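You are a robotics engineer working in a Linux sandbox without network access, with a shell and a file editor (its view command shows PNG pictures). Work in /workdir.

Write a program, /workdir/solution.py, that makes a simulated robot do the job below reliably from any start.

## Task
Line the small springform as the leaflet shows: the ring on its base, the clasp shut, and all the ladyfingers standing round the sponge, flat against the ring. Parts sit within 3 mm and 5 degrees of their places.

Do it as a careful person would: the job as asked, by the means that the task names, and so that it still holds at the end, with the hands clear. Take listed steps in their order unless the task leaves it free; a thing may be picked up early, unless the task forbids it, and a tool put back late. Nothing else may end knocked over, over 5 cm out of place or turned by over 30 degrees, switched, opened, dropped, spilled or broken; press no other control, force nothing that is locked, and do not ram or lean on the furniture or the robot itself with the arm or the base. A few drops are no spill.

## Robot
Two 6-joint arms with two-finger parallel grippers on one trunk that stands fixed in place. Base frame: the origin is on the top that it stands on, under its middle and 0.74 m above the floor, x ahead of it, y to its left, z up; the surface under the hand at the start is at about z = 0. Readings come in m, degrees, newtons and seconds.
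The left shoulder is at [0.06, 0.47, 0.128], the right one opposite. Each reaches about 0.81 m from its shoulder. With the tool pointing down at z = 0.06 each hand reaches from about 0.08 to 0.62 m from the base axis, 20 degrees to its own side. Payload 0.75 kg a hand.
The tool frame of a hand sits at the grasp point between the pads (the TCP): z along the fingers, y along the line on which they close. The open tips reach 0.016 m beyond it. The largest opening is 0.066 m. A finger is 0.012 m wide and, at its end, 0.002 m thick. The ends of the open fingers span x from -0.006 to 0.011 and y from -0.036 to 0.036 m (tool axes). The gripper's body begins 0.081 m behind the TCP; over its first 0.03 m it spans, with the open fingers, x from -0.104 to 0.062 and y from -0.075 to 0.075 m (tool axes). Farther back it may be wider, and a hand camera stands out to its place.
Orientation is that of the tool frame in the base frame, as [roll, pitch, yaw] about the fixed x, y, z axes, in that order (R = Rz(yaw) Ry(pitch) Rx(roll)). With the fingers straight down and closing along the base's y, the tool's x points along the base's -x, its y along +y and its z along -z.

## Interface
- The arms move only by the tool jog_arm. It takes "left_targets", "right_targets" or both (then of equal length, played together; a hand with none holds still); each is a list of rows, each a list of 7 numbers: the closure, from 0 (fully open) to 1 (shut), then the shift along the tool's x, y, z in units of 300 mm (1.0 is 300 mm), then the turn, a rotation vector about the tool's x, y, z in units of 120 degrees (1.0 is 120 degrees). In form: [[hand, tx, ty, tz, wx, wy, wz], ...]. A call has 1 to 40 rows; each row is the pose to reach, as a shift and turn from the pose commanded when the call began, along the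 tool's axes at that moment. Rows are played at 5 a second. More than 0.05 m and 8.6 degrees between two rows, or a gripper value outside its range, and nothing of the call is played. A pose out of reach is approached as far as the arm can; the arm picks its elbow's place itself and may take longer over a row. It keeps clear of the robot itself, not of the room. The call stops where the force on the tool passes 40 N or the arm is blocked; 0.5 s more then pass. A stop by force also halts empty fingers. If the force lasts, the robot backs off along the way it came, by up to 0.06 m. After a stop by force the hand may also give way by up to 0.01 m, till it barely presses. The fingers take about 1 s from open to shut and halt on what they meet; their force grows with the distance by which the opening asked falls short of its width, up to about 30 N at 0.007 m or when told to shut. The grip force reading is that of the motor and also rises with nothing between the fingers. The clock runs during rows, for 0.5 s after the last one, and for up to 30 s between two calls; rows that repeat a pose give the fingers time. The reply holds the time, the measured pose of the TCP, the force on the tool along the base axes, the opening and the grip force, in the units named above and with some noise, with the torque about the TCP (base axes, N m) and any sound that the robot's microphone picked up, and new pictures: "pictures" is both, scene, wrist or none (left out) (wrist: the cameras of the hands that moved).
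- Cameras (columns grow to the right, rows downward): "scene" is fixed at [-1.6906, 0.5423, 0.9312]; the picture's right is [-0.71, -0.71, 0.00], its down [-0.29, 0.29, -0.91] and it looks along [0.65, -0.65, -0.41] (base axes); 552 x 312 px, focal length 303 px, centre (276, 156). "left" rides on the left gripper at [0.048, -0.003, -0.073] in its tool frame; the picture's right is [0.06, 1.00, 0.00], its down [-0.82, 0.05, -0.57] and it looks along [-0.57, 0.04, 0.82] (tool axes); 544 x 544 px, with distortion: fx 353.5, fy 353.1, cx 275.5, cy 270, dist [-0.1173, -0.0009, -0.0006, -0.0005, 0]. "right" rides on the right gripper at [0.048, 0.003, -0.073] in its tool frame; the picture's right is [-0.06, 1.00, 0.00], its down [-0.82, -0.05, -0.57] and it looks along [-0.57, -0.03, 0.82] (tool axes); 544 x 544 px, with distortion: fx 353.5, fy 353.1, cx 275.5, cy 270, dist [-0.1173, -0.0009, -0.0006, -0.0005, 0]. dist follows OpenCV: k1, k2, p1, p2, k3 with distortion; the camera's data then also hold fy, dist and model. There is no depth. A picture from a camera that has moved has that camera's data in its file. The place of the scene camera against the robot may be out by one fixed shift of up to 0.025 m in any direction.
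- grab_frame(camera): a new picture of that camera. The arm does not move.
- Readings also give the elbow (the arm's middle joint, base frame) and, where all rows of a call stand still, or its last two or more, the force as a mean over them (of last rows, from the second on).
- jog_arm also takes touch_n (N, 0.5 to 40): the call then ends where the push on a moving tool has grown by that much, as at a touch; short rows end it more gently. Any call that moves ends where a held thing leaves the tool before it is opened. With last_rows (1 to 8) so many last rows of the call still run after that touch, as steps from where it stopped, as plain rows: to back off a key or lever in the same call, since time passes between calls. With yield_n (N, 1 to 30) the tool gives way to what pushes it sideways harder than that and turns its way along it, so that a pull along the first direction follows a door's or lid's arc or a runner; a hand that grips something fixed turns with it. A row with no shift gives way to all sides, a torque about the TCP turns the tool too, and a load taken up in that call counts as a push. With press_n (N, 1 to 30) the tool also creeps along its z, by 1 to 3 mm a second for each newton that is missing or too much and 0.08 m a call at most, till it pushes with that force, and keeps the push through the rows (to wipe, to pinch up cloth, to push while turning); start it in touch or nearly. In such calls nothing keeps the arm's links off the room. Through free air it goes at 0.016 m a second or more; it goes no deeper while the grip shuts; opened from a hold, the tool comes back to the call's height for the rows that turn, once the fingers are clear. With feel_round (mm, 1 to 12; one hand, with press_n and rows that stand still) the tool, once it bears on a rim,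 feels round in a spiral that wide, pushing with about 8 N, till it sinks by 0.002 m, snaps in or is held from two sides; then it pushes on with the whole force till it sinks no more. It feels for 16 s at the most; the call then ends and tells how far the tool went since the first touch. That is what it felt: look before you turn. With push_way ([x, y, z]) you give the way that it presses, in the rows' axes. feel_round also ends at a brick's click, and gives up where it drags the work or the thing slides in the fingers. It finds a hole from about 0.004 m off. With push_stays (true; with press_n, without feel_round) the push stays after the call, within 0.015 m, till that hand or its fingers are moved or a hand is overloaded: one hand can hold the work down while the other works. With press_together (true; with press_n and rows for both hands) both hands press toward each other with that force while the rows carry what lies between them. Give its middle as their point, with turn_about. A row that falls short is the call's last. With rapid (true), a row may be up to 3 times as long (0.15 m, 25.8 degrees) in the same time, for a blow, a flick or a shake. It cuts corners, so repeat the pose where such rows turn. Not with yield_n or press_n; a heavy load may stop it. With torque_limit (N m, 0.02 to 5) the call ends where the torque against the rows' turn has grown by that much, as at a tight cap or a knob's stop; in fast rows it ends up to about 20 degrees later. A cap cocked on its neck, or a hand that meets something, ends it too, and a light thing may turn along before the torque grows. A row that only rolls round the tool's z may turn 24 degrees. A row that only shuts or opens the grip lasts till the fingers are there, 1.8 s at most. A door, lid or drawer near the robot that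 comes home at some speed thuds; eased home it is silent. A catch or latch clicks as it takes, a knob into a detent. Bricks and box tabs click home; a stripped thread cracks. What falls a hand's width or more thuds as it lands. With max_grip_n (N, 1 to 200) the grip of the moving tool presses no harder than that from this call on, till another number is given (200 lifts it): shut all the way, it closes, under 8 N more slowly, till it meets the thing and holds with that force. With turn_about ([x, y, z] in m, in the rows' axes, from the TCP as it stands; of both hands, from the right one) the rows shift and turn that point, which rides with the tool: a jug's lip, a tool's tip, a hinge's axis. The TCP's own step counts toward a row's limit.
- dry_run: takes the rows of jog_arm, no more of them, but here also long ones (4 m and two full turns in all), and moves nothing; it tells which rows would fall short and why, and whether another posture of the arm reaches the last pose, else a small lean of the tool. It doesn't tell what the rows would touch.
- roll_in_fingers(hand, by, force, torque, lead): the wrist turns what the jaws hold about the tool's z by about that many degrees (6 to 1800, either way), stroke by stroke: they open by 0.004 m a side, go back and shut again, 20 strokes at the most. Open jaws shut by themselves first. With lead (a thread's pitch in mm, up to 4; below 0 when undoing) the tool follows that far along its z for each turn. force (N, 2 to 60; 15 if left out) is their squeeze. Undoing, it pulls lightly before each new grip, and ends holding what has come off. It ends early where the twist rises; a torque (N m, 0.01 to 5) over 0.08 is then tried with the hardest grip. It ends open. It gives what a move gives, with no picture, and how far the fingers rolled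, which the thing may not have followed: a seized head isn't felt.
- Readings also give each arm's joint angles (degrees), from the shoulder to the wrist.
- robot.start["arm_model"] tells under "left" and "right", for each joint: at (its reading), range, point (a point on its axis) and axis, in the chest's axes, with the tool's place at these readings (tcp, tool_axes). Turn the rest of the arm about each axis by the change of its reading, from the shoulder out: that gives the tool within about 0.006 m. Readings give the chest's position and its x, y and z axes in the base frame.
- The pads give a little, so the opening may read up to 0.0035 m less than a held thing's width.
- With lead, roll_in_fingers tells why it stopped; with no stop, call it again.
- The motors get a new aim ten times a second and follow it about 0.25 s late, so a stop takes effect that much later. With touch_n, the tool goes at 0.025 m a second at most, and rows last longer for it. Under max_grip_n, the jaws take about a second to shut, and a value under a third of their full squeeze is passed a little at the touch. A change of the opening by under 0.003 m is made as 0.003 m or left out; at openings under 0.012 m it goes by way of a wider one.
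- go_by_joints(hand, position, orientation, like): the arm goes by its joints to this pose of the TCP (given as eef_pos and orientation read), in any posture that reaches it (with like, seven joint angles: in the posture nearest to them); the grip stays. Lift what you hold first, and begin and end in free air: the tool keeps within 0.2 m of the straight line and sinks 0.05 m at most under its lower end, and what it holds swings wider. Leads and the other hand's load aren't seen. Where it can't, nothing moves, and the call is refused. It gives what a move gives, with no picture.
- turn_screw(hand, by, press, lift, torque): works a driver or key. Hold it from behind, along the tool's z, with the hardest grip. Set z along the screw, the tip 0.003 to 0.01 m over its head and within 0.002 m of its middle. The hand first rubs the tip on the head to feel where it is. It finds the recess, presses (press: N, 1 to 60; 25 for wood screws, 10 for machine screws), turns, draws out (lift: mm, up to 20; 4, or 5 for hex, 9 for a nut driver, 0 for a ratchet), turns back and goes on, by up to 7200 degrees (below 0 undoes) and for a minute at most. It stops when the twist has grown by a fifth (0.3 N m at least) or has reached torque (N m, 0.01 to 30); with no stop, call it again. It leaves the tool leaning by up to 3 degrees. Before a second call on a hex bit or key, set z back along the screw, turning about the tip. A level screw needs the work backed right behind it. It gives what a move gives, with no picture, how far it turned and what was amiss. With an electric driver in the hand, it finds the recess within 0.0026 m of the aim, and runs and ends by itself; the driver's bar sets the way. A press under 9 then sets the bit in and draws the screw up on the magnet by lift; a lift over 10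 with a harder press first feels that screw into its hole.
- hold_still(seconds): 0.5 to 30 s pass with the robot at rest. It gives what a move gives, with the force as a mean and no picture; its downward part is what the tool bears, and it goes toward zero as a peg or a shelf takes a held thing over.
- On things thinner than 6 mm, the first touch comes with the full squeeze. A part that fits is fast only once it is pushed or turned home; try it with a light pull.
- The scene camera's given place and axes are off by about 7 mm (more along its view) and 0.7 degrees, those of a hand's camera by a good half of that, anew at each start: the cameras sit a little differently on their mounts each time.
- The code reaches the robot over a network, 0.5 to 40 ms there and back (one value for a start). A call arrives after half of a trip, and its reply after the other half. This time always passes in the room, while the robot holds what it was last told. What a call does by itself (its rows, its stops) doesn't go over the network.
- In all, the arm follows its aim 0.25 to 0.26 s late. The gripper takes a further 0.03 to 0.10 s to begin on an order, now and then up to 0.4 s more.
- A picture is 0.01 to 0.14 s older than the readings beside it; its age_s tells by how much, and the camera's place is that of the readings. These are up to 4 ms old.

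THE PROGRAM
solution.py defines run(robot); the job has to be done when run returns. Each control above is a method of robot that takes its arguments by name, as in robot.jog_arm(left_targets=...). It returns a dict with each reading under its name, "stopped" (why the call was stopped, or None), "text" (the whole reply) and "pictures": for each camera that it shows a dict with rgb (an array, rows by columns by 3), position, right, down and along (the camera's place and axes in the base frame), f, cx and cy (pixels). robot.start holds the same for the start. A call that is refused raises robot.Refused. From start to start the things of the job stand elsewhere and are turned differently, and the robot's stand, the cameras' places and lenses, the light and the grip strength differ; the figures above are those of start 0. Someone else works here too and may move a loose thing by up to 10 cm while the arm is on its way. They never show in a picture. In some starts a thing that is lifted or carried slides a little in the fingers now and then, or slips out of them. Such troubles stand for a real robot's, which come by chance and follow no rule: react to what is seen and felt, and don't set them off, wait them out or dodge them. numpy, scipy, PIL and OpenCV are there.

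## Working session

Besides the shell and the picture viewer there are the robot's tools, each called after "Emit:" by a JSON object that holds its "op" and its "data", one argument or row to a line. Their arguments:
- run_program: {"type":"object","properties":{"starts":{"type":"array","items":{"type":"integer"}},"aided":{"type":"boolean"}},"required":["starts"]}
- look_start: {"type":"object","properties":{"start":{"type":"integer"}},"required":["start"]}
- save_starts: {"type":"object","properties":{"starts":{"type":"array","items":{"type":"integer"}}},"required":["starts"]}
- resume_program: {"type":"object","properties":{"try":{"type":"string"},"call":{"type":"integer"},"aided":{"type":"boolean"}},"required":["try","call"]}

Start 0 reads:
time: 0.0
left_eef_pos: [0.3461, 0.0652, 0.2154]
left_orientation: [178.9, -0.8, 179.6]
left_ft_force: [-0.4, 0.6, -0.2]
left_wrist_torque: [-0.02, 0.01, -0.01]
left_width: 0.0661
left_finger_force: 0.0
left_joint angles: [54.7, 31.4, 0.0, 46.7, 0.1, 103.4, 54.3]
left_elbow: [0.18, 0.3009, 0.353]
right_eef_pos: [0.3894, -0.3925, 0.2589]
right_orientation: [-179.7, -1.0, -179.9]
right_ft_force: [-0.5, 1.0, 0.8]
right_wrist_torque: [-0.01, -0.01, -0.02]
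right_width: 0.0661
right_finger_force: 0.0
right_joint angles: [13.2, -3.1, 0.0, 87.7, -0.1, 96.5, 13.1]
right_elbow: [0.102, -0.46, 0.4309]
chest position: [0.0, 0.0, 0.128]
chest axes: [[1.0, 0.0, 0.0], [0.0, 1.0, 0.0], [0.0, 0.0, 1.0]]
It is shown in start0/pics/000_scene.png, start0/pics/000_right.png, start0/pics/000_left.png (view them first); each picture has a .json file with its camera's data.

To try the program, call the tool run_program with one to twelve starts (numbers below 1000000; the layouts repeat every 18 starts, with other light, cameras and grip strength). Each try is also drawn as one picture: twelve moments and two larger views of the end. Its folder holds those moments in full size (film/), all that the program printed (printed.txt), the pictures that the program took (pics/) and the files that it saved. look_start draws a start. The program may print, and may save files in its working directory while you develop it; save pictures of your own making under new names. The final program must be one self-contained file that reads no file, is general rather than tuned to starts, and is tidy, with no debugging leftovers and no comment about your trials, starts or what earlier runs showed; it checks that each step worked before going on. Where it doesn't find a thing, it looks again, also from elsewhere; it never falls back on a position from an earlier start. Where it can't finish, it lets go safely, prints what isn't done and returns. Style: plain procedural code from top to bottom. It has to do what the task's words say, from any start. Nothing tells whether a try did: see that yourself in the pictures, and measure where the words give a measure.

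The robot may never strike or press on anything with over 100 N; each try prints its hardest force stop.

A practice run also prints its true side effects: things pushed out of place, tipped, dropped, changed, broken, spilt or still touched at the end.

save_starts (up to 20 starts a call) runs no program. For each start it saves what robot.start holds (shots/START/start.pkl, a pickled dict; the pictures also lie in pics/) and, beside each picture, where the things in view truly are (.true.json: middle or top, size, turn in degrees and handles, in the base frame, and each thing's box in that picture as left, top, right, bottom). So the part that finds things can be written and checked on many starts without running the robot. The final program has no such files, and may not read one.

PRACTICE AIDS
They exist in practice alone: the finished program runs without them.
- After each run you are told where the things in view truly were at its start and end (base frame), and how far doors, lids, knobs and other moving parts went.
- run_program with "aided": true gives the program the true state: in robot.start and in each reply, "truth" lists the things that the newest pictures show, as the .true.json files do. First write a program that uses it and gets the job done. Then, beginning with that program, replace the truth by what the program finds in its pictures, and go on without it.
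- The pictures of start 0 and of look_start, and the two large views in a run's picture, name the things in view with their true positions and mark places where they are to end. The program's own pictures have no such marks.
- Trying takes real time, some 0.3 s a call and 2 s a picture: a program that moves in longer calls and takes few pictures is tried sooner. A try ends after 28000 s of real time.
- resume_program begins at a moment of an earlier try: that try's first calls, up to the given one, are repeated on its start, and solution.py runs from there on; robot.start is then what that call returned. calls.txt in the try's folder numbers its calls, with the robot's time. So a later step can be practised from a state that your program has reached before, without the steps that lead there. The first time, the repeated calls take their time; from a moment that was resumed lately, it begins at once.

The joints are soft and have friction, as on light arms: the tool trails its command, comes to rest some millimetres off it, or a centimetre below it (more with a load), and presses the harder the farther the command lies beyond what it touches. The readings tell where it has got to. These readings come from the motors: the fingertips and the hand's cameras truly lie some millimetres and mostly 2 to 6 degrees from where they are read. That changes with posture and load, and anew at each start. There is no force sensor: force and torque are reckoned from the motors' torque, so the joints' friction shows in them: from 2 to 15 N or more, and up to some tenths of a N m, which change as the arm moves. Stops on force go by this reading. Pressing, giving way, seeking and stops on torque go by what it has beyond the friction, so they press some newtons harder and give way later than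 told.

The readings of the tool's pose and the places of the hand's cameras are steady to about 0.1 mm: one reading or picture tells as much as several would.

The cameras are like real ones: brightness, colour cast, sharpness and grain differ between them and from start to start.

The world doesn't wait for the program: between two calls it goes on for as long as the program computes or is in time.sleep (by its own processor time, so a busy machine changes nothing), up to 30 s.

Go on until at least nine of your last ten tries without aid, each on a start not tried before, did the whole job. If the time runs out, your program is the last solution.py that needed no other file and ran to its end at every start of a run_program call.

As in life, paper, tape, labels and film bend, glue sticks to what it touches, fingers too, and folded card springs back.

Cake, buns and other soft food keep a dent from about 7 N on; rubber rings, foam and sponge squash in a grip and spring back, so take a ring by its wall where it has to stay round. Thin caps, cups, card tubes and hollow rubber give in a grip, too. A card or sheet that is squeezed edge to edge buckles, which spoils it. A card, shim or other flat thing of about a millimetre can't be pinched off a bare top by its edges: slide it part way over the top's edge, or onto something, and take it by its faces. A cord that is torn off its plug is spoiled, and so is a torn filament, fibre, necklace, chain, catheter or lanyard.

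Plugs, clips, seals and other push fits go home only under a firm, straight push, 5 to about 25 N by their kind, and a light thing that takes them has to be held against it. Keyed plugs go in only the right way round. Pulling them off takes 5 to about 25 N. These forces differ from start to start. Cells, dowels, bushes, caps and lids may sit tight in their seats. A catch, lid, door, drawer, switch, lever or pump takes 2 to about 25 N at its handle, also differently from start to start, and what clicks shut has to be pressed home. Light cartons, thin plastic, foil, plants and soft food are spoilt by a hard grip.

```bash
cd /workdir; ls -laR . | head -50; cat start0/pics/*.json; nproc; python3 -c "import cv2, scipy, numpy; print(cv2.__version__, scipy.__version__, numpy.__version__)"
```

```text
.:
total 16
drwxr-xr-x  4 agent agent 4096 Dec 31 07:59 .
drwxr-xr-x 22 root  root  4096 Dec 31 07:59 ..
drwxr-xr-x  2 agent agent 4096 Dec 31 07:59 pics
drwxr-xr-x  3 agent agent 4096 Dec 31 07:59 start0

./pics:
total 8
drwxr-xr-x 2 agent agent 4096 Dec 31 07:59 .
drwxr-xr-x 4 agent agent 4096 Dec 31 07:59 ..

./start0:
total 12
drwxr-xr-x 3 agent agent 4096 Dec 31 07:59 .
drwxr-xr-x 4 agent agent 4096 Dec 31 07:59 ..
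drwxr-xr-x 2 agent agent 4096 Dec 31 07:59 pics

./start0/pics:
total 1024
drwxr-xr-x 2 agent agent   4096 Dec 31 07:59 .
drwxr-xr-x 3 agent agent   4096 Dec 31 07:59 ..
-rw-r--r-- 1 agent agent    276 Jan  1  1970 000_left.json
-rw-r--r-- 1 agent agent 406126 Jan  1  1970 000_left.png
-rw-r--r-- 1 agent agent    281 Jan  1  1970 000_right.json
-rw-r--r-- 1 agent agent 376458 Jan  1  1970 000_right.png
-rw-r--r-- 1 agent agent    198 Jan  1  1970 000_scene.json
-rw-r--r-- 1 agent agent 239894 Jan  1  1970 000_scene.png
{"position": [0.2987, 0.0597, 0.2899], "right": [-0.0519, 0.9985, 0.02], "down": [0.8256, 0.0317, 0.5634], "along": [0.5619, 0.0458, -0.826], "f": 353.5, "cx": 275.5, "cy": 270.0, "fy": 353.1, "dist": [-0.1173, -0.0009, -0.0006, -0.0005, 0], "model": "radial", "age_s": 0.102}{"position": [0.3428, -0.3892, 0.3336], "right": [0.0588, 0.9982, -0.0069], "down": [0.8272, -0.0449, 0.5602], "along": [0.559, -0.0385, -0.8283], "f": 353.5, "cx": 275.5, "cy": 270.0, "fy": 353.1, "dist": [-0.1173, -0.0009, -0.0006, -0.0005, 0], "model": "radial", "age_s": 0.103}{"position": [-1.6906, 0.5423, 0.9312], "right": [-0.7071, -0.7071, 0.0], "down": [-0.2888, 0.2888, -0.9128], "along": [0.6454, -0.6455, -0.4084], "f": 302.8, "cx": 276.0, "cy": 156.0, "age_s": 0.1}2
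4.12.0 1.16.1 2.3.5
```

View /workdir/start0/pics/000_scene.png

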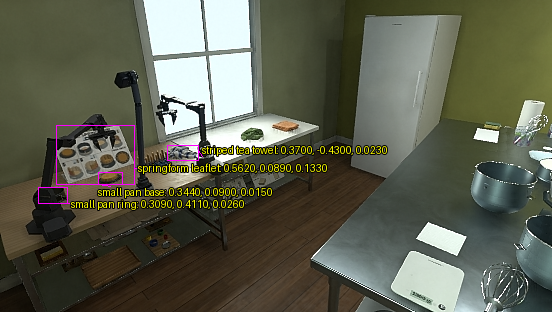

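View /workdir/start0/pics/000_right.png

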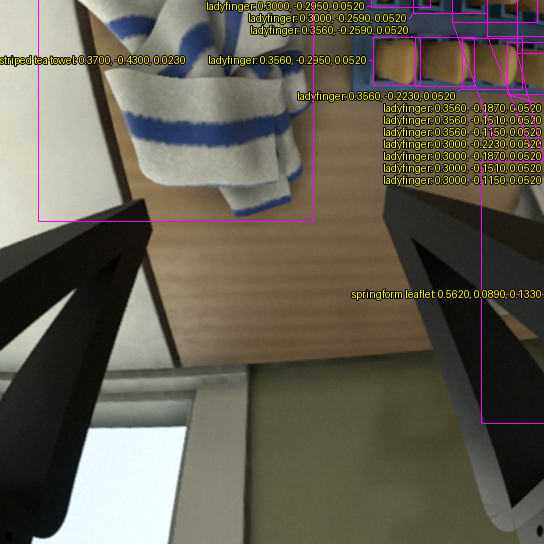

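View /workdir/start0/pics/000_left.png

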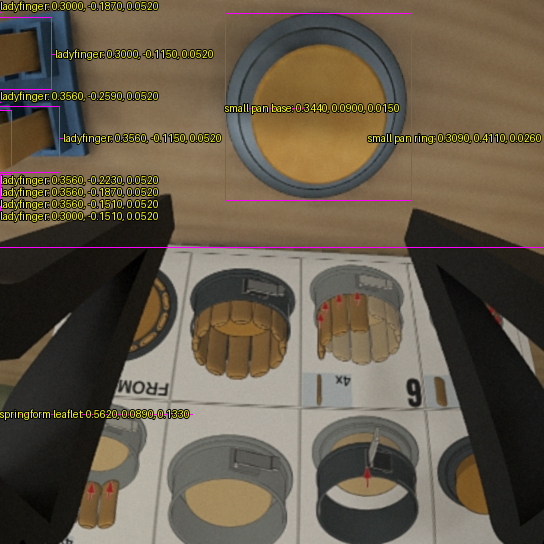

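Emit:
{"op": "save_starts", "data": {
  "starts": [0,1,2,3,4,5,6,7,8,9,10,11,12,13,14,15,16,17]
}}

```text
shots/0: start.pkl, pics/000_scene.true.json, pics/000_right.true.json, pics/000_left.true.json
shots/1: start.pkl, pics/000_scene.true.json, pics/000_right.true.json, pics/000_left.true.json
shots/2: start.pkl, pics/000_scene.true.json, pics/000_right.true.json, pics/000_left.true.json
shots/3: start.pkl, pics/000_scene.true.json, pics/000_right.true.json, pics/000_left.true.json
shots/4: start.pkl, pics/000_scene.true.json, pics/000_right.true.json, pics/000_left.true.json
shots/5: start.pkl, pics/000_scene.true.json, pics/000_right.true.json, pics/000_left.true.json
shots/6: start.pkl, pics/000_scene.true.json, pics/000_right.true.json, pics/000_left.true.json
shots/7: start.pkl, pics/000_scene.true.json, pics/000_right.true.json, pics/000_left.true.json
shots/8: start.pkl, pics/000_scene.true.json, pics/000_right.true.json, pics/000_left.true.json
shots/9: start.pkl, pics/000_scene.true.json, pics/000_right.true.json, pics/000_left.true.json
shots/10: start.pkl, pics/000_scene.true.json, pics/000_right.true.json, pics/000_left.true.json
shots/11: start.pkl, pics/000_scene.true.json, pics/000_right.true.json, pics/000_left.true.json
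shots/12: start.pkl, pics/000_scene.true.json, pics/000_right.true.json, pics/000_left.true.json
shots/13: start.pkl, pics/000_scene.true.json, pics/000_right.true.json, pics/000_left.true.json
shots/14: start.pkl, pics/000_scene.true.json, pics/000_right.true.json, pics/000_left.true.json
shots/15: start.pkl, pics/000_scene.true.json, pics/000_right.true.json, pics/000_left.true.json
shots/16: start.pkl, pics/000_scene.true.json, pics/000_right.true.json, pics/000_left.true.json
shots/17: start.pkl, pics/000_scene.true.json, pics/000_right.true.json, pics/000_left.true.json
```

Emit:
{"op": "look_start", "data": {
  "start": 1
}}

```text
time: 0.0
left_eef_pos: [0.3958, 0.4691, 0.2813]
left_orientation: [179.9, -1.2, -179.9]
left_ft_force: [0.3, 0.6, -0.1]
left_wrist_torque: [0.02, -0.01, -0.01]
left_width: 0.066
left_finger_force: 0.1
left_joint angles: [0.2, -2.9, 0.0, 83.2, -0.1, 100.8, 0.2]
left_elbow: [0.1039, 0.4701, 0.431]
right_eef_pos: [0.3346, -0.4796, 0.2887]
right_orientation: [180.0, -1.0, 179.9]
right_ft_force: [0.1, -0.3, 0.2]
right_wrist_torque: [0.01, 0.02, -0.02]
right_width: 0.066
right_finger_force: 0.1
right_joint angles: [-2.0, -14.4, 0.0, 93.8, -0.1, 101.6, -2.0]
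right_elbow: [0.0431, -0.4689, 0.433]
chest position: [-0.0, 0.0001, 0.128]
chest axes: [[1.0, 0.0004, 0.0], [-0.0004, 1.0, 0.0], [0.0, 0.0, 1.0]]
pictures: runs/002_start1/pics/000_scene.png, runs/002_start1/pics/000_right.png, runs/002_start1/pics/000_left.png
```

```bash
cd /workdir; ls -R shots/0; for f in shots/0/pics/*.true.json; do echo $f; cat $f; echo; done; python3 -c "
import pickle
d=pickle.load(open('shots/0/start.pkl','rb'))
for k,v in d.items():
    if k!='pictures': print(k,':',v)
for k,v in d['pictures'].items(): print(k,{a:b for a,b in v.items() if a!='rgb'})
"
```

```text
shots/0:
pics
start.pkl

shots/0/pics:
000_left.json
000_left.png
000_left.true.json
000_right.json
000_right.png
000_right.true.json
000_scene.json
000_scene.png
000_scene.true.json
shots/0/pics/000_left.true.json
{"time_s": 0.0, "things": [{"name": "small pan base", "centre": [0.344, 0.09, 0.015], "size": [0.14, 0.14, 0.03], "yaw": -75.0, "tilt": 0, "foot_top_z": [0.0, 0.03], "box": [225, 13, 411, 200]}, {"name": "small pan ring", "centre": [0.309, 0.411, 0.026], "size": [0.129, 0.13, 0.052], "yaw": -70.0, "tilt": 0, "foot_top_z": [0.0, 0.052], "box": [581, 60, 647, 211]}, {"name": "ladyfinger", "centre": [0.356, -0.295, 0.052], "size": [0.028, 0.01, 0.08], "yaw": -180.0, "tilt": 0, "foot_top_z": [0.012, 0.092]}, {"name": "ladyfinger", "centre": [0.356, -0.259, 0.052], "size": [0.028, 0.01, 0.08], "yaw": -180.0, "tilt": 0, "foot_top_z": [0.012, 0.092], "box": [-86, 125, -79, 135]}, {"name": "ladyfinger", "centre": [0.356, -0.223, 0.052], "size": [0.028, 0.01, 0.08], "yaw": -180.0, "tilt": 0, "foot_top_z": [0.012, 0.092], "box": [-93, 118, -56, 174]}, {"name": "ladyfinger", "centre": [0.356, -0.187, 0.052], "size": [0.028, 0.01, 0.08], "yaw": -180.0, "tilt": 0, "foot_top_z": [0.012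, 0.092], "box": [-91, 114, -25, 178]}, {"name": "ladyfinger", "centre": [0.356, -0.151, 0.052], "size": [0.028, 0.01, 0.08], "yaw": -180.0, "tilt": 0, "foot_top_z": [0.012, 0.092], "box": [-60, 110, 11, 174]}, {"name": "ladyfinger", "centre": [0.356, -0.115, 0.052], "size": [0.028, 0.01, 0.08], "yaw": -180.0, "tilt": 0, "foot_top_z": [0.012, 0.092], "box": [-18, 106, 59, 172]}, {"name": "ladyfinger", "centre": [0.3, -0.295, 0.052], "size": [0.028, 0.01, 0.08], "yaw": -180.0, "tilt": 0, "foot_top_z": [0.012, 0.092]}, {"name": "ladyfinger", "centre": [0.3, -0.259, 0.052], "size": [0.028, 0.01, 0.08], "yaw": -180.0, "tilt": 0, "foot_top_z": [0.012, 0.092]}, {"name": "ladyfinger", "centre": [0.3, -0.223, 0.052], "size": [0.028, 0.01, 0.08], "yaw": -180.0, "tilt": 0, "foot_top_z": [0.012, 0.092]}, {"name": "ladyfinger", "centre": [0.3, -0.187, 0.052], "size": [0.028, 0.01, 0.08], "yaw": -180.0, "tilt": 0, "foot_top_z": [0.012, 0.092], "box": [-76, 51, -47, 100]}, {"name": "ladyfinger", "centre": [0.3, -0.151, 0.052], "size": [0.028, 0.01, 0.08], "yaw": -180.0, "tilt": 0, "foot_top_z": [0.012, 0.092], "box": [-74, 31, -12, 100]}, {"name": "ladyfinger", "centre": [0.3, -0.115, 0.052], "size": [0.028, 0.01, 0.08], "yaw": -180.0, "tilt": 0, "foot_top_z": [0.012, 0.092], "box": [-40, 17, 51, 89]}, {"name": "striped tea towel", "centre": [0.37, -0.43, 0.023], "corners": [[0.239, -0.458, 0.001], [0.214, -0.519, 0.001], [0.489, -0.426, 0.015], [0.48, -0.37, 0.009]], "top_z": 0.065, "own_corners": [[0.37, -0.462, 0.001], [0.48, -0.37, 0.009], [0.367, -0.375, 0.039], [0.214, -0.519, 0.001]], "lies_open": 0.21}, {"name": "springform leaflet", "centre": [0.562, 0.089, 0.133], "size": [0.42, 0.193, 0.265], "yaw": -90.0, "tilt": 0, "foot_top_z": [0.0, 0.265], "box": [-24, 247, 599, 587]}]}
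shots/0/pics/000_right.true.json
{"time_s": 0.0, "things": [{"name": "small pan base", "centre": [0.344, 0.09, 0.015], "size": [0.14, 0.14, 0.03], "yaw": -75.0, "tilt": 0, "foot_top_z": [0.0, 0.03]}, {"name": "small pan ring", "centre": [0.309, 0.411, 0.026], "size": [0.129, 0.13, 0.052], "yaw": -70.0, "tilt": 0, "foot_top_z": [0.0, 0.052]}, {"name": "ladyfinger", "centre": [0.356, -0.295, 0.052], "size": [0.028, 0.01, 0.08], "yaw": -180.0, "tilt": 0, "foot_top_z": [0.012, 0.092], "box": [373, 37, 420, 85]}, {"name": "ladyfinger", "centre": [0.356, -0.259, 0.052], "size": [0.028, 0.01, 0.08], "yaw": -180.0, "tilt": 0, "foot_top_z": [0.012, 0.092], "box": [415, 37, 474, 86]}, {"name": "ladyfinger", "centre": [0.356, -0.223, 0.052], "size": [0.028, 0.01, 0.08], "yaw": -180.0, "tilt": 0, "foot_top_z": [0.012, 0.092], "box": [462, 38, 522, 89]}, {"name": "ladyfinger", "centre": [0.356, -0.187, 0.052], "size": [0.028, 0.01, 0.08], "yaw": -180.0, "tilt": 0, "foot_top_z": [0.012, 0.092], "box": [507, 42, 564, 94]}, {"name": "ladyfinger", "centre": [0.356, -0.151, 0.052], "size": [0.028, 0.01, 0.08], "yaw": -180.0, "tilt": 0, "foot_top_z": [0.012, 0.092], "box": [546, 48, 598, 100]}, {"name": "ladyfinger", "centre": [0.356, -0.115, 0.052], "size": [0.028, 0.01, 0.08], "yaw": -180.0, "tilt": 0, "foot_top_z": [0.012, 0.092], "box": [578, 55, 624, 108]}, {"name": "ladyfinger", "centre": [0.3, -0.295, 0.052], "size": [0.028, 0.01, 0.08], "yaw": -180.0, "tilt": 0, "foot_top_z": [0.012, 0.092], "box": [371, -58, 430, 7]}, {"name": "ladyfinger", "centre": [0.3, -0.259, 0.052], "size": [0.028, 0.01, 0.08], "yaw": -180.0, "tilt": 0, "foot_top_z": [0.012, 0.092], "box": [413, -55, 487, 13]}, {"name": "ladyfinger", "centre": [0.3, -0.223, 0.052], "size": [0.028, 0.01, 0.08], "yaw": -180.0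, "tilt": 0, "foot_top_z": [0.012, 0.092], "box": [452, -50, 537, 22]}, {"name": "ladyfinger", "centre": [0.3, -0.187, 0.052], "size": [0.028, 0.01, 0.08], "yaw": -180.0, "tilt": 0, "foot_top_z": [0.012, 0.092], "box": [487, -42, 576, 36]}, {"name": "ladyfinger", "centre": [0.3, -0.151, 0.052], "size": [0.028, 0.01, 0.08], "yaw": -180.0, "tilt": 0, "foot_top_z": [0.012, 0.092], "box": [517, -32, 601, 53]}, {"name": "ladyfinger", "centre": [0.3, -0.115, 0.052], "size": [0.028, 0.01, 0.08], "yaw": -180.0, "tilt": 0, "foot_top_z": [0.012, 0.092], "box": [546, -12, 603, 54]}, {"name": "striped tea towel", "centre": [0.37, -0.43, 0.023], "corners": [[0.239, -0.458, 0.001], [0.214, -0.519, 0.001], [0.489, -0.426, 0.015], [0.48, -0.37, 0.009]], "top_z": 0.065, "own_corners": [[0.37, -0.462, 0.001], [0.48, -0.37, 0.009], [0.367, -0.375, 0.039], [0.214, -0.519, 0.001]], "lies_open": 0.21, "box": [38, -105, 313, 221]}, {"name": "springform leaflet", "centre": [0.562, 0.089, 0.133], "size": [0.42, 0.193, 0.265], "yaw": -90.0, "tilt": 0, "foot_top_z": [0.0, 0.265], "box": [481, 161, 643, 423]}]}
shots/0/pics/000_scene.true.json
{"time_s": 0.0, "things": [{"name": "small pan base", "centre": [0.344, 0.09, 0.015], "size": [0.14, 0.14, 0.03], "yaw": -75.0, "tilt": 0, "foot_top_z": [0.0, 0.03], "box": [98, 172, 122, 184]}, {"name": "small pan ring", "centre": [0.309, 0.411, 0.026], "size": [0.129, 0.13, 0.052], "yaw": -70.0, "tilt": 0, "foot_top_z": [0.0, 0.052], "box": [38, 187, 67, 203]}, {"name": "ladyfinger", "centre": [0.356, -0.295, 0.052], "size": [0.028, 0.01, 0.08], "yaw": -180.0, "tilt": 0, "foot_top_z": [0.012, 0.092]}, {"name": "ladyfinger", "centre": [0.356, -0.259, 0.052], "size": [0.028, 0.01, 0.08], "yaw": -180.0, "tilt": 0, "foot_top_z": [0.012, 0.092]}, {"name": "ladyfinger",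 "centre": [0.356, -0.223, 0.052], "size": [0.028, 0.01, 0.08], "yaw": -180.0, "tilt": 0, "foot_top_z": [0.012, 0.092]}, {"name": "ladyfinger", "centre": [0.356, -0.187, 0.052], "size": [0.028, 0.01, 0.08], "yaw": -180.0, "tilt": 0, "foot_top_z": [0.012, 0.092]}, {"name": "ladyfinger", "centre": [0.356, -0.151, 0.052], "size": [0.028, 0.01, 0.08], "yaw": -180.0, "tilt": 0, "foot_top_z": [0.012, 0.092]}, {"name": "ladyfinger", "centre": [0.356, -0.115, 0.052], "size": [0.028, 0.01, 0.08], "yaw": -180.0, "tilt": 0, "foot_top_z": [0.012, 0.092]}, {"name": "ladyfinger", "centre": [0.3, -0.295, 0.052], "size": [0.028, 0.01, 0.08], "yaw": -180.0, "tilt": 0, "foot_top_z": [0.012, 0.092]}, {"name": "ladyfinger", "centre": [0.3, -0.259, 0.052], "size": [0.028, 0.01, 0.08], "yaw": -180.0, "tilt": 0, "foot_top_z": [0.012, 0.092]}, {"name": "ladyfinger", "centre": [0.3, -0.223, 0.052], "size": [0.028, 0.01, 0.08], "yaw": -180.0, "tilt": 0, "foot_top_z": [0.012, 0.092]}, {"name": "ladyfinger", "centre": [0.3, -0.187, 0.052], "size": [0.028, 0.01, 0.08], "yaw": -180.0, "tilt": 0, "foot_top_z": [0.012, 0.092]}, {"name": "ladyfinger", "centre": [0.3, -0.151, 0.052], "size": [0.028, 0.01, 0.08], "yaw": -180.0, "tilt": 0, "foot_top_z": [0.012, 0.092]}, {"name": "ladyfinger", "centre": [0.3, -0.115, 0.052], "size": [0.028, 0.01, 0.08], "yaw": -180.0, "tilt": 0, "foot_top_z": [0.012, 0.092]}, {"name": "striped tea towel", "centre": [0.37, -0.43, 0.023], "corners": [[0.239, -0.458, 0.001], [0.214, -0.519, 0.001], [0.489, -0.426, 0.015], [0.48, -0.37, 0.009]], "top_z": 0.065, "own_corners": [[0.37, -0.462, 0.001], [0.48, -0.37, 0.009], [0.367, -0.375, 0.039], [0.214, -0.519, 0.001]], "lies_open": 0.21, "box": [167, 145, 198, 160]}, {"name": "springform leaflet", "centre": [0.562, 0.089, 0.133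], "size": [0.42, 0.193, 0.265], "yaw": -90.0, "tilt": 0, "foot_top_z": [0.0, 0.265], "box": [56, 125, 134, 184]}]}
stopped : None
text : time: 0.0
left_eef_pos: [0.3461, 0.0652, 0.2154]
left_orientation: [178.9, -0.8, 179.6]
left_ft_force: [-0.4, 0.6, -0.2]
left_wrist_torque: [-0.02, 0.01, -0.01]
left_width: 0.0661
left_finger_force: 0.0
left_joint angles: [54.7, 31.4, 0.0, 46.7, 0.1, 103.4, 54.3]
left_elbow: [0.18, 0.3009, 0.353]
right_eef_pos: [0.3894, -0.3925, 0.2589]
right_orientation: [-179.7, -1.0, -179.9]
right_ft_force: [-0.5, 1.0, 0.8]
right_wrist_torque: [-0.01, -0.01, -0.02]
right_width: 0.0661
right_finger_force: 0.0
right_joint angles: [13.2, -3.1, 0.0, 87.7, -0.1, 96.5, 13.1]
right_elbow: [0.102, -0.46, 0.4309]
chest position: [0.0, 0.0, 0.128]
chest axes: [[1.0, 0.0, 0.0], [0.0, 1.0, 0.0], [0.0, 0.0, 1.0]]
time : 0.0
left_eef_pos : [0.3461, 0.0652, 0.2154]
left_orientation : [178.9, -0.8, 179.6]
left_ft_force : [-0.4, 0.6, -0.2]
left_wrist_torque : [-0.02, 0.01, -0.01]
left_width : 0.0661
left_finger_force : 0.0
left_joint angles : [54.7, 31.4, 0.0, 46.7, 0.1, 103.4, 54.3]
left_elbow : [0.18, 0.3009, 0.353]
right_eef_pos : [0.3894, -0.3925, 0.2589]
right_orientation : [-179.7, -1.0, -179.9]
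right_ft_force : [-0.5, 1.0, 0.8]
right_wrist_torque : [-0.01, -0.01, -0.02]
right_width : 0.0661
right_finger_force : 0.0
right_joint angles : [13.2, -3.1, 0.0, 87.7, -0.1, 96.5, 13.1]
right_elbow : [0.102, -0.46, 0.4309]
chest position : [0.0, 0.0, 0.128]
chest axes : [[1.0, 0.0, 0.0], [0.0, 1.0, 0.0], [0.0, 0.0, 1.0]]
arm_model : {'left': {'at': [54.71, 31.4, 0.0, 46.69, 0.07, 103.35, 54.32], 'range': [[-175.0, 175.0], [-104.0, 70.0], [0.0, 0.0], [2.0, 178.0], [-175.0, 175.0], [-105.0, 126.0], [-175.0, 175.0]], 'point': [[0.06, 0.47, -0.048], [0.06, 0.47, 0.0], [0.06, 0.47, 0.0], [0.1796, 0.3009, 0.2251], [0.2927, 0.1412, 0.2664], [0.3492, 0.0613, 0.287], [0.3476, 0.0634, 0.1823]], 'axis': [[0.0, 0.0, -1.0], [0.8163, 0.5777, 0.0], [0.0, 0.0, 0.0], [0.8163, 0.5777, 0.0], [-0.5652, 0.7987, -0.2064], [0.8164, 0.5775, -0.0011], [0.0154, -0.0198, 0.9997]], 'slides': [False, False, False, False, False, False, False], 'tcp': [0.3462, 0.0653, 0.0873], 'tool_axes': [[-0.9999, 0.0061, 0.0147], [0.0064, 0.9998, 0.0197], [-0.0146, 0.0198, -0.9997]]}, 'right': {'at': [13.25, -3.08, 0.0, 87.7, -0.06, 96.49, 13.06], 'range': [[-175.0, 175.0], [-104.0, 70.0], [0.0, 0.0], [2.0, 178.0], [-175.0, 175.0], [-105.0, 126.0], [-175.0, 175.0]], 'point': [[0.06, -0.47, -0.048], [0.06, -0.47, 0.0], [0.06, -0.47, 0.0], [0.1022, -0.4601, 0.3028], [0.296, -0.4144, 0.3216], [0.3929, -0.3916, 0.3309], [0.391, -0.3922, 0.2262]], 'axis': [[0.0, 0.0, 1.0], [-0.2292, 0.9734, 0.0], [0.0, 0.0, 0.0], [-0.2292, 0.9734, 0.0], [0.9691, 0.2282, 0.0938], [-0.2291, 0.9734, -0.0011], [-0.0185, -0.0055, -0.9998]], 'slides': [False, False, False, False, False, False, False], 'tcp': [0.3893, -0.3927, 0.1312], 'tool_axes': [[-0.9998, -0.0023, 0.0177], [-0.0024, 1.0, -0.0054], [-0.0177, -0.0055, -0.9998]]}}
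scene {'position': array([-1.6906,  0.5423,  0.9312]), 'right': array([-0.7071, -0.7071,  0.    ]), 'down': array([-0.2888,  0.2888, -0.9128]), 'along': array([ 0.6454, -0.6455, -0.4084]), 'f': 302.8, 'cx': 276.0, 'cy': 156.0, 'age_s': 0.1}
right {'position': array([ 0.3428, -0.3892,  0.3336]), 'right': array([ 0.0588,  0.9982, -0.0069]), 'down': array([ 0.8272, -0.0449,  0.5602]), 'along': array([ 0.559 , -0.0385, -0.8283]), 'f': 353.5, 'cx': 275.5, 'cy': 270.0, 'fy': 353.1, 'dist': array([-0.1173, -0.0009, -0.0006, -0.0005,  0.    ]), 'model': 'radial', 'age_s': 0.103}
left {'position': array([0.2987, 0.0597, 0.2899]), 'right': array([-0.0519,  0.9985,  0.02  ]), 'down': array([0.8256, 0.0317, 0.5634]), 'along': array([ 0.5619,  0.0458, -0.826 ]), 'f': 353.5, 'cx': 275.5, 'cy': 270.0, 'fy': 353.1, 'dist': array([-0.1173, -0.0009, -0.0006, -0.0005,  0.    ]), 'model': 'radial', 'age_s': 0.102}
```

View /workdir/runs/002_start1/pics/000_scene.png

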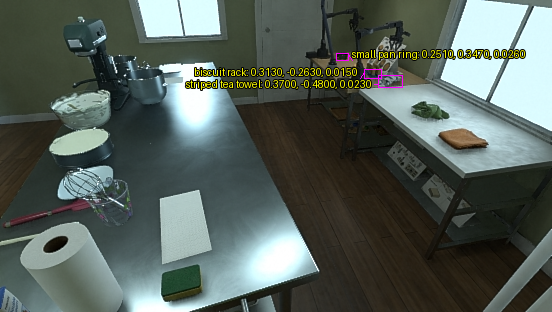

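View /workdir/runs/002_start1/pics/000_left.png

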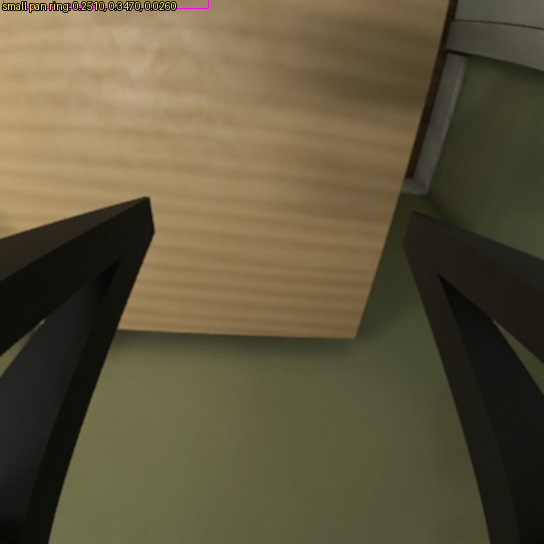

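View /workdir/runs/002_start1/pics/000_right.png

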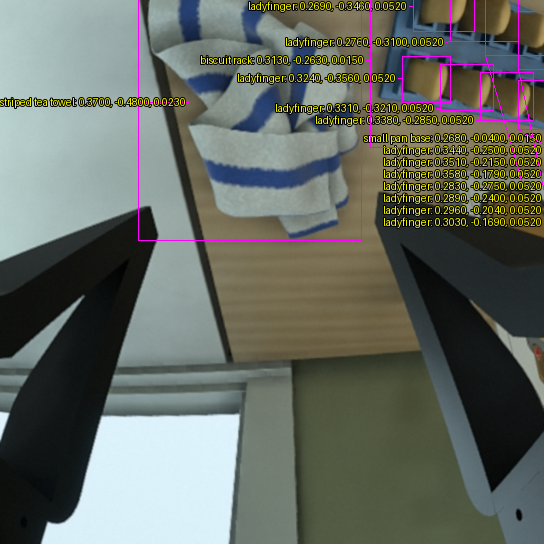

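```bash
cd /workdir; cat > tab.py <<'E'
import json,pickle,glob,numpy as np,cv2
ims=[];sc=[]
for s in range(18):
    d=pickle.load(open(f'shots/{s}/start.pkl','rb'))
    th={}
    lf=None
    for c in ['scene','left','right']:
        t=json.load(open(f'shots/{s}/pics/000_{c}.true.json'))['things']
        l=[x for x in t if x['name']=='ladyfinger']
        if l and (lf is None or len(l)>len(lf)): lf=l
        for x in t:
            if x['name']!='ladyfinger': th[x['name']]=x
    print(s,'L',d['left_eef_pos'],'R',d['right_eef_pos'],'scene',d['pictures']['scene']['position'], d['pictures']['left']['f'],d['pictures']['left']['dist'],d['pictures']['left']['rgb'].shape, d['arm_model']['left']['point'][1], d['chest position'])
    for k,x in th.items(): print('    ',k,x['centre'],x.get('size'),x.get('yaw'),{a:b for a,b in x.items() if a not in('name','centre','size','yaw','box','corners','own_corners','tilt')})
    if lf: print('     lf',len(lf),np.mean([x['centre'] for x in lf],0).round(3),lf[0]['size'],lf[0]['yaw'])
    ims.append(np.hstack([cv2.resize(d['pictures'][c]['rgb'],(272,272),interpolation=cv2.INTER_AREA) for c in ['right','left']]))
    sc.append(d['pictures']['scene']['rgb'])
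cv2.imwrite('pics/all.png',np.vstack([np.hstack(ims[i:i+3]) for i in range(0,18,3)])[...,::-1])
cv2.imwrite('pics/allsc.png',np.vstack([np.hstack(sc[i:i+3]) for i in range(0,18,3)])[...,::-1])
E
python3 tab.py
```

```text
0 L [0.3461, 0.0652, 0.2154] R [0.3894, -0.3925, 0.2589] scene [-1.6906  0.5423  0.9312] 353.5 [-0.1173 -0.0009 -0.0006 -0.0005  0.    ] (544, 544, 3) [0.06, 0.47, 0.0] [0.0, 0.0, 0.128]
     small pan base [0.344, 0.09, 0.015] [0.14, 0.14, 0.03] -75.0 {'foot_top_z': [0.0, 0.03]}
     small pan ring [0.309, 0.411, 0.026] [0.129, 0.13, 0.052] -70.0 {'foot_top_z': [0.0, 0.052]}
     striped tea towel [0.37, -0.43, 0.023] None None {'top_z': 0.065, 'lies_open': 0.21}
     springform leaflet [0.562, 0.089, 0.133] [0.42, 0.193, 0.265] -90.0 {'foot_top_z': [0.0, 0.265]}
     lf 12 [ 0.328 -0.205  0.052] [0.028, 0.01, 0.08] -180.0
1 L [0.3958, 0.4691, 0.2813] R [0.3346, -0.4796, 0.2887] scene [-1.1466 -2.6947  0.8519] 353.5 [-0.1173 -0.0009 -0.0006 -0.0005  0.    ] (544, 544, 3) [0.06, 0.47, 0.0] [-0.0, 0.0001, 0.128]
     small pan base [0.268, -0.04, 0.015] [0.14, 0.14, 0.03] -171.0 {'foot_top_z': [0.0, 0.03]}
     small pan ring [0.251, 0.347, 0.026] [0.129, 0.13, 0.052] -60.0 {'foot_top_z': [0.0, 0.052]}
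     striped tea towel [0.37, -0.48, 0.023] None None {'top_z': 0.065, 'lies_open': 0.21}
     biscuit rack [0.313, -0.263, 0.015] [0.22, 0.11, 0.03] -101.0 {'foot_top_z': [0.0, 0.03]}
     lf 12 [ 0.314 -0.262  0.052] [0.028, 0.01, 0.08] 169.0
2 L [0.3493, 0.0432, 0.2153] R [0.4033, -0.4153, 0.2748] scene [-1.857   0.2952  1.5071] 353.5 [-0.1173 -0.0009 -0.0006 -0.0005  0.    ] (544, 544, 3) [0.06, 0.47, 0.0] [0.0001, 0.0001, 0.1279]
     small pan base [0.329, 0.025, 0.015] [0.14, 0.14, 0.03] 135.0 {'foot_top_z': [0.0, 0.03]}
     small pan ring [0.371, 0.248, 0.026] [0.129, 0.13, 0.052] -91.0 {'foot_top_z': [0.0, 0.052]}
     striped tea towel [0.37, -0.43, 0.023] None None {'top_z': 0.065, 'lies_open': 0.21}
     springform leaflet [0.586, 0.119, 0.133] [0.42, 0.193, 0.265] -86.0 {'foot_top_z': [0.0, 0.265]}
     lf 12 [ 0.36  -0.215  0.052] [0.028, 0.01, 0.08] -167.0
3 L [0.3953, 0.4687, 0.2473] R [0.3095, -0.3309, 0.2541] scene [-0.7218  0.785   1.2963] 353.5 [-0.1173 -0.0009 -0.0006 -0.0005  0.    ] (544, 544, 3) [0.06, 0.47, 0.0] [-0.0001, 0.0, 0.128]
     small pan base [0.336, 0.051, 0.015] [0.14, 0.14, 0.03] 41.0 {'foot_top_z': [0.0, 0.03]}
     small pan ring [0.41, 0.354, 0.026] [0.129, 0.13, 0.052] -72.0 {'foot_top_z': [0.0, 0.052]}
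     striped tea towel [0.37, -0.43, 0.023] None None {'top_z': 0.065, 'lies_open': 0.21}
     biscuit rack [0.323, -0.215, 0.015] [0.22, 0.11, 0.03] -88.0 {'foot_top_z': [0.0, 0.03]}
     lf 12 [ 0.323 -0.215  0.052] [0.028, 0.01, 0.08] -178.0
4 L [0.2876, 0.0032, 0.2153] R [0.2965, -0.2961, 0.3451] scene [-1.4889  0.055   1.5201] 353.5 [-0.1173 -0.0009 -0.0006 -0.0005  0.    ] (544, 544, 3) [0.06, 0.47, 0.0] [-0.0, -0.0, 0.128]
     small pan base [0.341, 0.056, 0.015] [0.14, 0.14, 0.03] -155.0 {'foot_top_z': [0.0, 0.03]}
     small pan ring [0.353, 0.253, 0.026] [0.129, 0.13, 0.052] -116.0 {'foot_top_z': [0.0, 0.052]}
     biscuit rack [0.321, -0.207, 0.015] [0.22, 0.11, 0.03] -104.0 {'foot_top_z': [0.0, 0.03]}
     springform leaflet [0.585, 0.025, 0.133] [0.42, 0.193, 0.265] -85.0 {'foot_top_z': [0.0, 0.265]}
     lf 12 [ 0.321 -0.207  0.052] [0.028, 0.01, 0.08] 166.0
5 L [0.3948, 0.4682, 0.2025] R [0.2795, -0.3114, 0.3304] scene [-0.7356 -2.7136  1.1648] 353.5 [-0.1173 -0.0009 -0.0006 -0.0005  0.    ] (544, 544, 3) [0.06, 0.47, 0.0] [0.0001, 0.0001, 0.128]
     small pan base [0.262, -0.031, 0.015] [0.14, 0.14, 0.03] 37.0 {'foot_top_z': [0.0, 0.03]}
     small pan ring [0.25, 0.295, 0.026] [0.129, 0.13, 0.052] -135.0 {'foot_top_z': [0.0, 0.052]}
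     biscuit rack [0.323, -0.3, 0.015] [0.22, 0.11, 0.03] -99.0 {'foot_top_z': [0.0, 0.03]}
     striped tea towel [0.37, -0.53, 0.023] None None {'top_z': 0.065, 'lies_open': 0.21}
     lf 12 [ 0.323 -0.3    0.052] [0.028, 0.01, 0.08] 171.0
6 L [0.3506, 0.0343, 0.2154] R [0.2778, -0.2201, 0.3182] scene [-0.4684  0.7307  1.3966] 353.5 [-0.1173 -0.0009 -0.0006 -0.0005  0.    ] (544, 544, 3) [0.06, 0.47, 0.0] [0.0001, -0.0002, 0.1278]
     small pan base [0.326, 0.104, 0.015] [0.14, 0.14, 0.03] -21.0 {'foot_top_z': [0.0, 0.03]}
     small pan ring [0.351, 0.382, 0.026] [0.129, 0.13, 0.052] -109.0 {'foot_top_z': [0.0, 0.052]}
     springform leaflet [0.571, 0.049, 0.133] [0.42, 0.193, 0.265] -89.0 {'foot_top_z': [0.0, 0.265]}
     biscuit rack [0.298, -0.204, 0.015] [0.22, 0.11, 0.03] -93.0 {'foot_top_z': [0.0, 0.03]}
     lf 12 [ 0.298 -0.204  0.052] [0.028, 0.01, 0.08] 177.0
7 L [0.2843, 0.0501, 0.2709] R [0.288, -0.3034, 0.3422] scene [-1.7824  0.8748  0.9932] 353.5 [-0.1173 -0.0009 -0.0006 -0.0005  0.    ] (544, 544, 3) [0.06, 0.47, 0.0] [0.0001, 0.0001, 0.128]
     small pan base [0.342, 0.083, 0.015] [0.14, 0.14, 0.03] 179.0 {'foot_top_z': [0.0, 0.03]}
     small pan ring [0.221, 0.352, 0.026] [0.129, 0.13, 0.052] -40.0 {'foot_top_z': [0.0, 0.052]}
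     springform leaflet [0.559, 0.014, 0.133] [0.42, 0.193, 0.265] -84.0 {'foot_top_z': [0.0, 0.265]}
     biscuit rack [0.297, -0.197, 0.015] [0.22, 0.11, 0.03] -111.0 {'foot_top_z': [0.0, 0.03]}
     lf 12 [ 0.297 -0.197  0.052] [0.028, 0.01, 0.08] 159.0
8 L [0.3494, 0.0464, 0.2157] R [0.4357, -0.3581, 0.2173] scene [-1.5695  0.116   1.5416] 353.5 [-0.1173 -0.0009 -0.0006 -0.0005  0.    ] (544, 544, 3) [0.06, 0.47, 0.0] [-0.0001, 0.0001, 0.128]
     small pan base [0.317, 0.089, 0.015] [0.14, 0.14, 0.03] -138.0 {'foot_top_z': [0.0, 0.03]}
     small pan ring [0.27, 0.395, 0.026] [0.129, 0.13, 0.052] -74.0 {'foot_top_z': [0.0, 0.052]}
     striped tea towel [0.37, -0.43, 0.023] None None {'top_z': 0.065, 'lies_open': 0.21}
     springform leaflet [0.582, 0.024, 0.133] [0.42, 0.193, 0.265] -84.0 {'foot_top_z': [0.0, 0.265]}
     lf 12 [ 0.321 -0.21   0.052] [0.028, 0.01, 0.08] -172.0
9 L [0.3469, 0.0618, 0.2158] R [0.3077, -0.2837, 0.3089] scene [-0.8631 -2.9071  1.3239] 353.5 [-0.1173 -0.0009 -0.0006 -0.0005  0.    ] (544, 544, 3) [0.06, 0.47, 0.0] [0.0001, -0.0001, 0.1281]
     small pan base [0.328, 0.117, 0.015] [0.14, 0.14, 0.03] -159.0 {'foot_top_z': [0.0, 0.03]}
     small pan ring [0.269, 0.321, 0.026] [0.129, 0.13, 0.052] -42.0 {'foot_top_z': [0.0, 0.052]}
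     springform leaflet [0.568, 0.085, 0.133] [0.42, 0.193, 0.265] -88.0 {'foot_top_z': [0.0, 0.265]}
     small pan clasp [0.217, 0.242, 0.028] None None {'handles': [[0.206, 0.227, 0.028]], 'moves': 'turns', 'axis': [0.0, 0.0, 1.0], 'pivot': [0.233, 0.262, 0.028], 'now': 90.0, 'shut_open': [0.0, 90.0]}
     lf 12 [ 0.318 -0.22   0.052] [0.028, 0.01, 0.08] -168.0
10 L [0.3955, 0.4703, 0.269] R [0.3046, -0.2866, 0.2741] scene [-1.5984  0.3135  1.3252] 353.5 [-0.1173 -0.0009 -0.0006 -0.0005  0.    ] (544, 544, 3) [0.06, 0.47, 0.0] [-0.0001, -0.0, 0.1279]
     small pan base [0.33, 0.039, 0.015] [0.14, 0.14, 0.03] 64.0 {'foot_top_z': [0.0, 0.03]}
     small pan ring [0.36, 0.333, 0.026] [0.129, 0.13, 0.052] -45.0 {'foot_top_z': [0.0, 0.052]}
     biscuit rack [0.332, -0.214, 0.015] [0.22, 0.11, 0.03] -81.0 {'foot_top_z': [0.0, 0.03]}
     striped tea towel [0.37, -0.43, 0.023] None None {'top_z': 0.065, 'lies_open': 0.21}
     lf 12 [ 0.332 -0.214  0.052] [0.028, 0.01, 0.08] -171.0
11 L [0.2875, 0.0106, 0.2159] R [0.3026, -0.289, 0.3092] scene [-0.4474  0.7933  1.2131] 353.5 [-0.1173 -0.0009 -0.0006 -0.0005  0.    ] (544, 544, 3) [0.06, 0.47, 0.0] [-0.0002, 0.0001, 0.1281]
     small pan base [0.33, 0.039, 0.015] [0.14, 0.14, 0.03] 135.0 {'foot_top_z': [0.0, 0.03]}
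     small pan ring [0.285, 0.294, 0.026] [0.129, 0.13, 0.052] -160.0 {'foot_top_z': [0.0, 0.052]}
     biscuit rack [0.297, -0.212, 0.015] [0.22, 0.11, 0.03] -88.0 {'foot_top_z': [0.0, 0.03]}
     springform leaflet [0.581, 0.107, 0.133] [0.42, 0.193, 0.265] -91.0 {'foot_top_z': [0.0, 0.265]}
     lf 12 [ 0.297 -0.212  0.052] [0.028, 0.01, 0.08] -178.0
12 L [0.3946, 0.4714, 0.2021] R [0.2787, -0.3128, 0.3487] scene [-0.3752  0.7827  1.3383] 353.5 [-0.1173 -0.0009 -0.0006 -0.0005  0.    ] (544, 544, 3) [0.06, 0.47, 0.0] [-0.0, -0.0, 0.128]
     small pan base [0.278, -0.035, 0.015] [0.14, 0.14, 0.03] -132.0 {'foot_top_z': [0.0, 0.03]}
     small pan ring [0.354, 0.208, 0.026] [0.129, 0.13, 0.052] -83.0 {'foot_top_z': [0.0, 0.052]}
     biscuit rack [0.305, -0.272, 0.015] [0.22, 0.11, 0.03] -89.0 {'foot_top_z': [0.0, 0.03]}
     striped tea towel [0.37, -0.48, 0.023] None None {'top_z': 0.065, 'lies_open': 0.21}
     lf 12 [ 0.304 -0.272  0.052] [0.028, 0.01, 0.08] -179.0
13 L [0.3487, 0.0512, 0.2154] R [0.2877, -0.2047, 0.2735] scene [-0.3825  0.8496  1.2181] 353.5 [-0.1173 -0.0009 -0.0006 -0.0005  0.    ] (544, 544, 3) [0.06, 0.47, 0.0] [-0.0, 0.0, 0.128]
     small pan base [0.287, 0.147, 0.015] [0.14, 0.14, 0.03] -97.0 {'foot_top_z': [0.0, 0.03]}
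     small pan ring [0.331, 0.391, 0.026] [0.129, 0.13, 0.052] -114.0 {'foot_top_z': [0.0, 0.052]}
     springform leaflet [0.538, 0.035, 0.133] [0.42, 0.193, 0.265] -106.0 {'foot_top_z': [0.0, 0.265]}
     biscuit rack [0.291, -0.202, 0.015] [0.22, 0.11, 0.03] -96.0 {'foot_top_z': [0.0, 0.03]}
     lf 12 [ 0.291 -0.202  0.052] [0.028, 0.01, 0.08] 174.0
14 L [0.3508, 0.0328, 0.2157] R [0.2736, -0.3171, 0.3374] scene [-0.5618  0.8672  1.1263] 353.5 [-0.1173 -0.0009 -0.0006 -0.0005  0.    ] (544, 544, 3) [0.06, 0.47, 0.0] [-0.0, -0.0, 0.1279]
     small pan base [0.291, 0.027, 0.015] [0.14, 0.14, 0.03] 145.0 {'foot_top_z': [0.0, 0.03]}
     small pan ring [0.223, 0.345, 0.026] [0.129, 0.13, 0.052] -74.0 {'foot_top_z': [0.0, 0.052]}
     springform leaflet [0.597, 0.074, 0.133] [0.42, 0.193, 0.265] -90.0 {'foot_top_z': [0.0, 0.265]}
     biscuit rack [0.373, -0.212, 0.015] [0.22, 0.11, 0.03] -64.0 {'foot_top_z': [0.0, 0.03]}
     lf 12 [ 0.372 -0.212  0.052] [0.028, 0.01, 0.08] -154.0
15 L [0.2869, 0.0233, 0.2154] R [0.3364, -0.3176, 0.3124] scene [-0.2885  0.8807  1.2815] 353.5 [-0.1173 -0.0009 -0.0006 -0.0005  0.    ] (544, 544, 3) [0.06, 0.47, 0.0] [0.0001, 0.0, 0.1281]
     small pan base [0.318, 0.032, 0.015] [0.14, 0.14, 0.03] -147.0 {'foot_top_z': [0.0, 0.03]}
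     small pan ring [0.272, 0.42, 0.026] [0.129, 0.13, 0.052] -170.0 {'foot_top_z': [0.0, 0.052]}
     striped tea towel [0.37, -0.43, 0.023] None None {'top_z': 0.065, 'lies_open': 0.21}
     biscuit rack [0.324, -0.218, 0.015] [0.22, 0.11, 0.03] -96.0 {'foot_top_z': [0.0, 0.03]}
     lf 12 [ 0.324 -0.218  0.052] [0.028, 0.01, 0.08] 174.0
16 L [0.3946, 0.469, 0.2023] R [0.262, -0.3703, 0.3346] scene [-0.7049  0.68    1.4431] 353.5 [-0.1173 -0.0009 -0.0006 -0.0005  0.    ] (544, 544, 3) [0.06, 0.47, 0.0] [-0.0, -0.0001, 0.128]
     small pan base [0.29, 0.042, 0.015] [0.14, 0.14, 0.03] -177.0 {'foot_top_z': [0.0, 0.03]}
     small pan ring [0.306, 0.253, 0.026] [0.129, 0.13, 0.052] -46.0 {'foot_top_z': [0.0, 0.052]}
     biscuit rack [0.357, -0.321, 0.015] [0.22, 0.11, 0.03] -78.0 {'foot_top_z': [0.0, 0.03]}
     striped tea towel [0.37, -0.53, 0.023] None None {'top_z': 0.065, 'lies_open': 0.21}
     lf 12 [ 0.357 -0.321  0.052] [0.028, 0.01, 0.08] -168.0
17 L [0.2869, 0.0166, 0.216] R [0.3496, -0.3138, 0.2956] scene [-1.2886  0.5332  1.2935] 353.5 [-0.1173 -0.0009 -0.0006 -0.0005  0.    ] (544, 544, 3) [0.06, 0.47, 0.0] [0.0001, -0.0001, 0.1278]
     small pan base [0.348, 0.061, 0.015] [0.14, 0.14, 0.03] 143.0 {'foot_top_z': [0.0, 0.03]}
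     small pan ring [0.324, 0.339, 0.026] [0.129, 0.13, 0.052] -127.0 {'foot_top_z': [0.0, 0.052]}
     biscuit rack [0.301, -0.198, 0.015] [0.22, 0.11, 0.03] -103.0 {'foot_top_z': [0.0, 0.03]}
     striped tea towel [0.37, -0.43, 0.023] None None {'top_z': 0.065, 'lies_open': 0.21}
     lf 12 [ 0.301 -0.198  0.052] [0.028, 0.01, 0.08] 167.0
```

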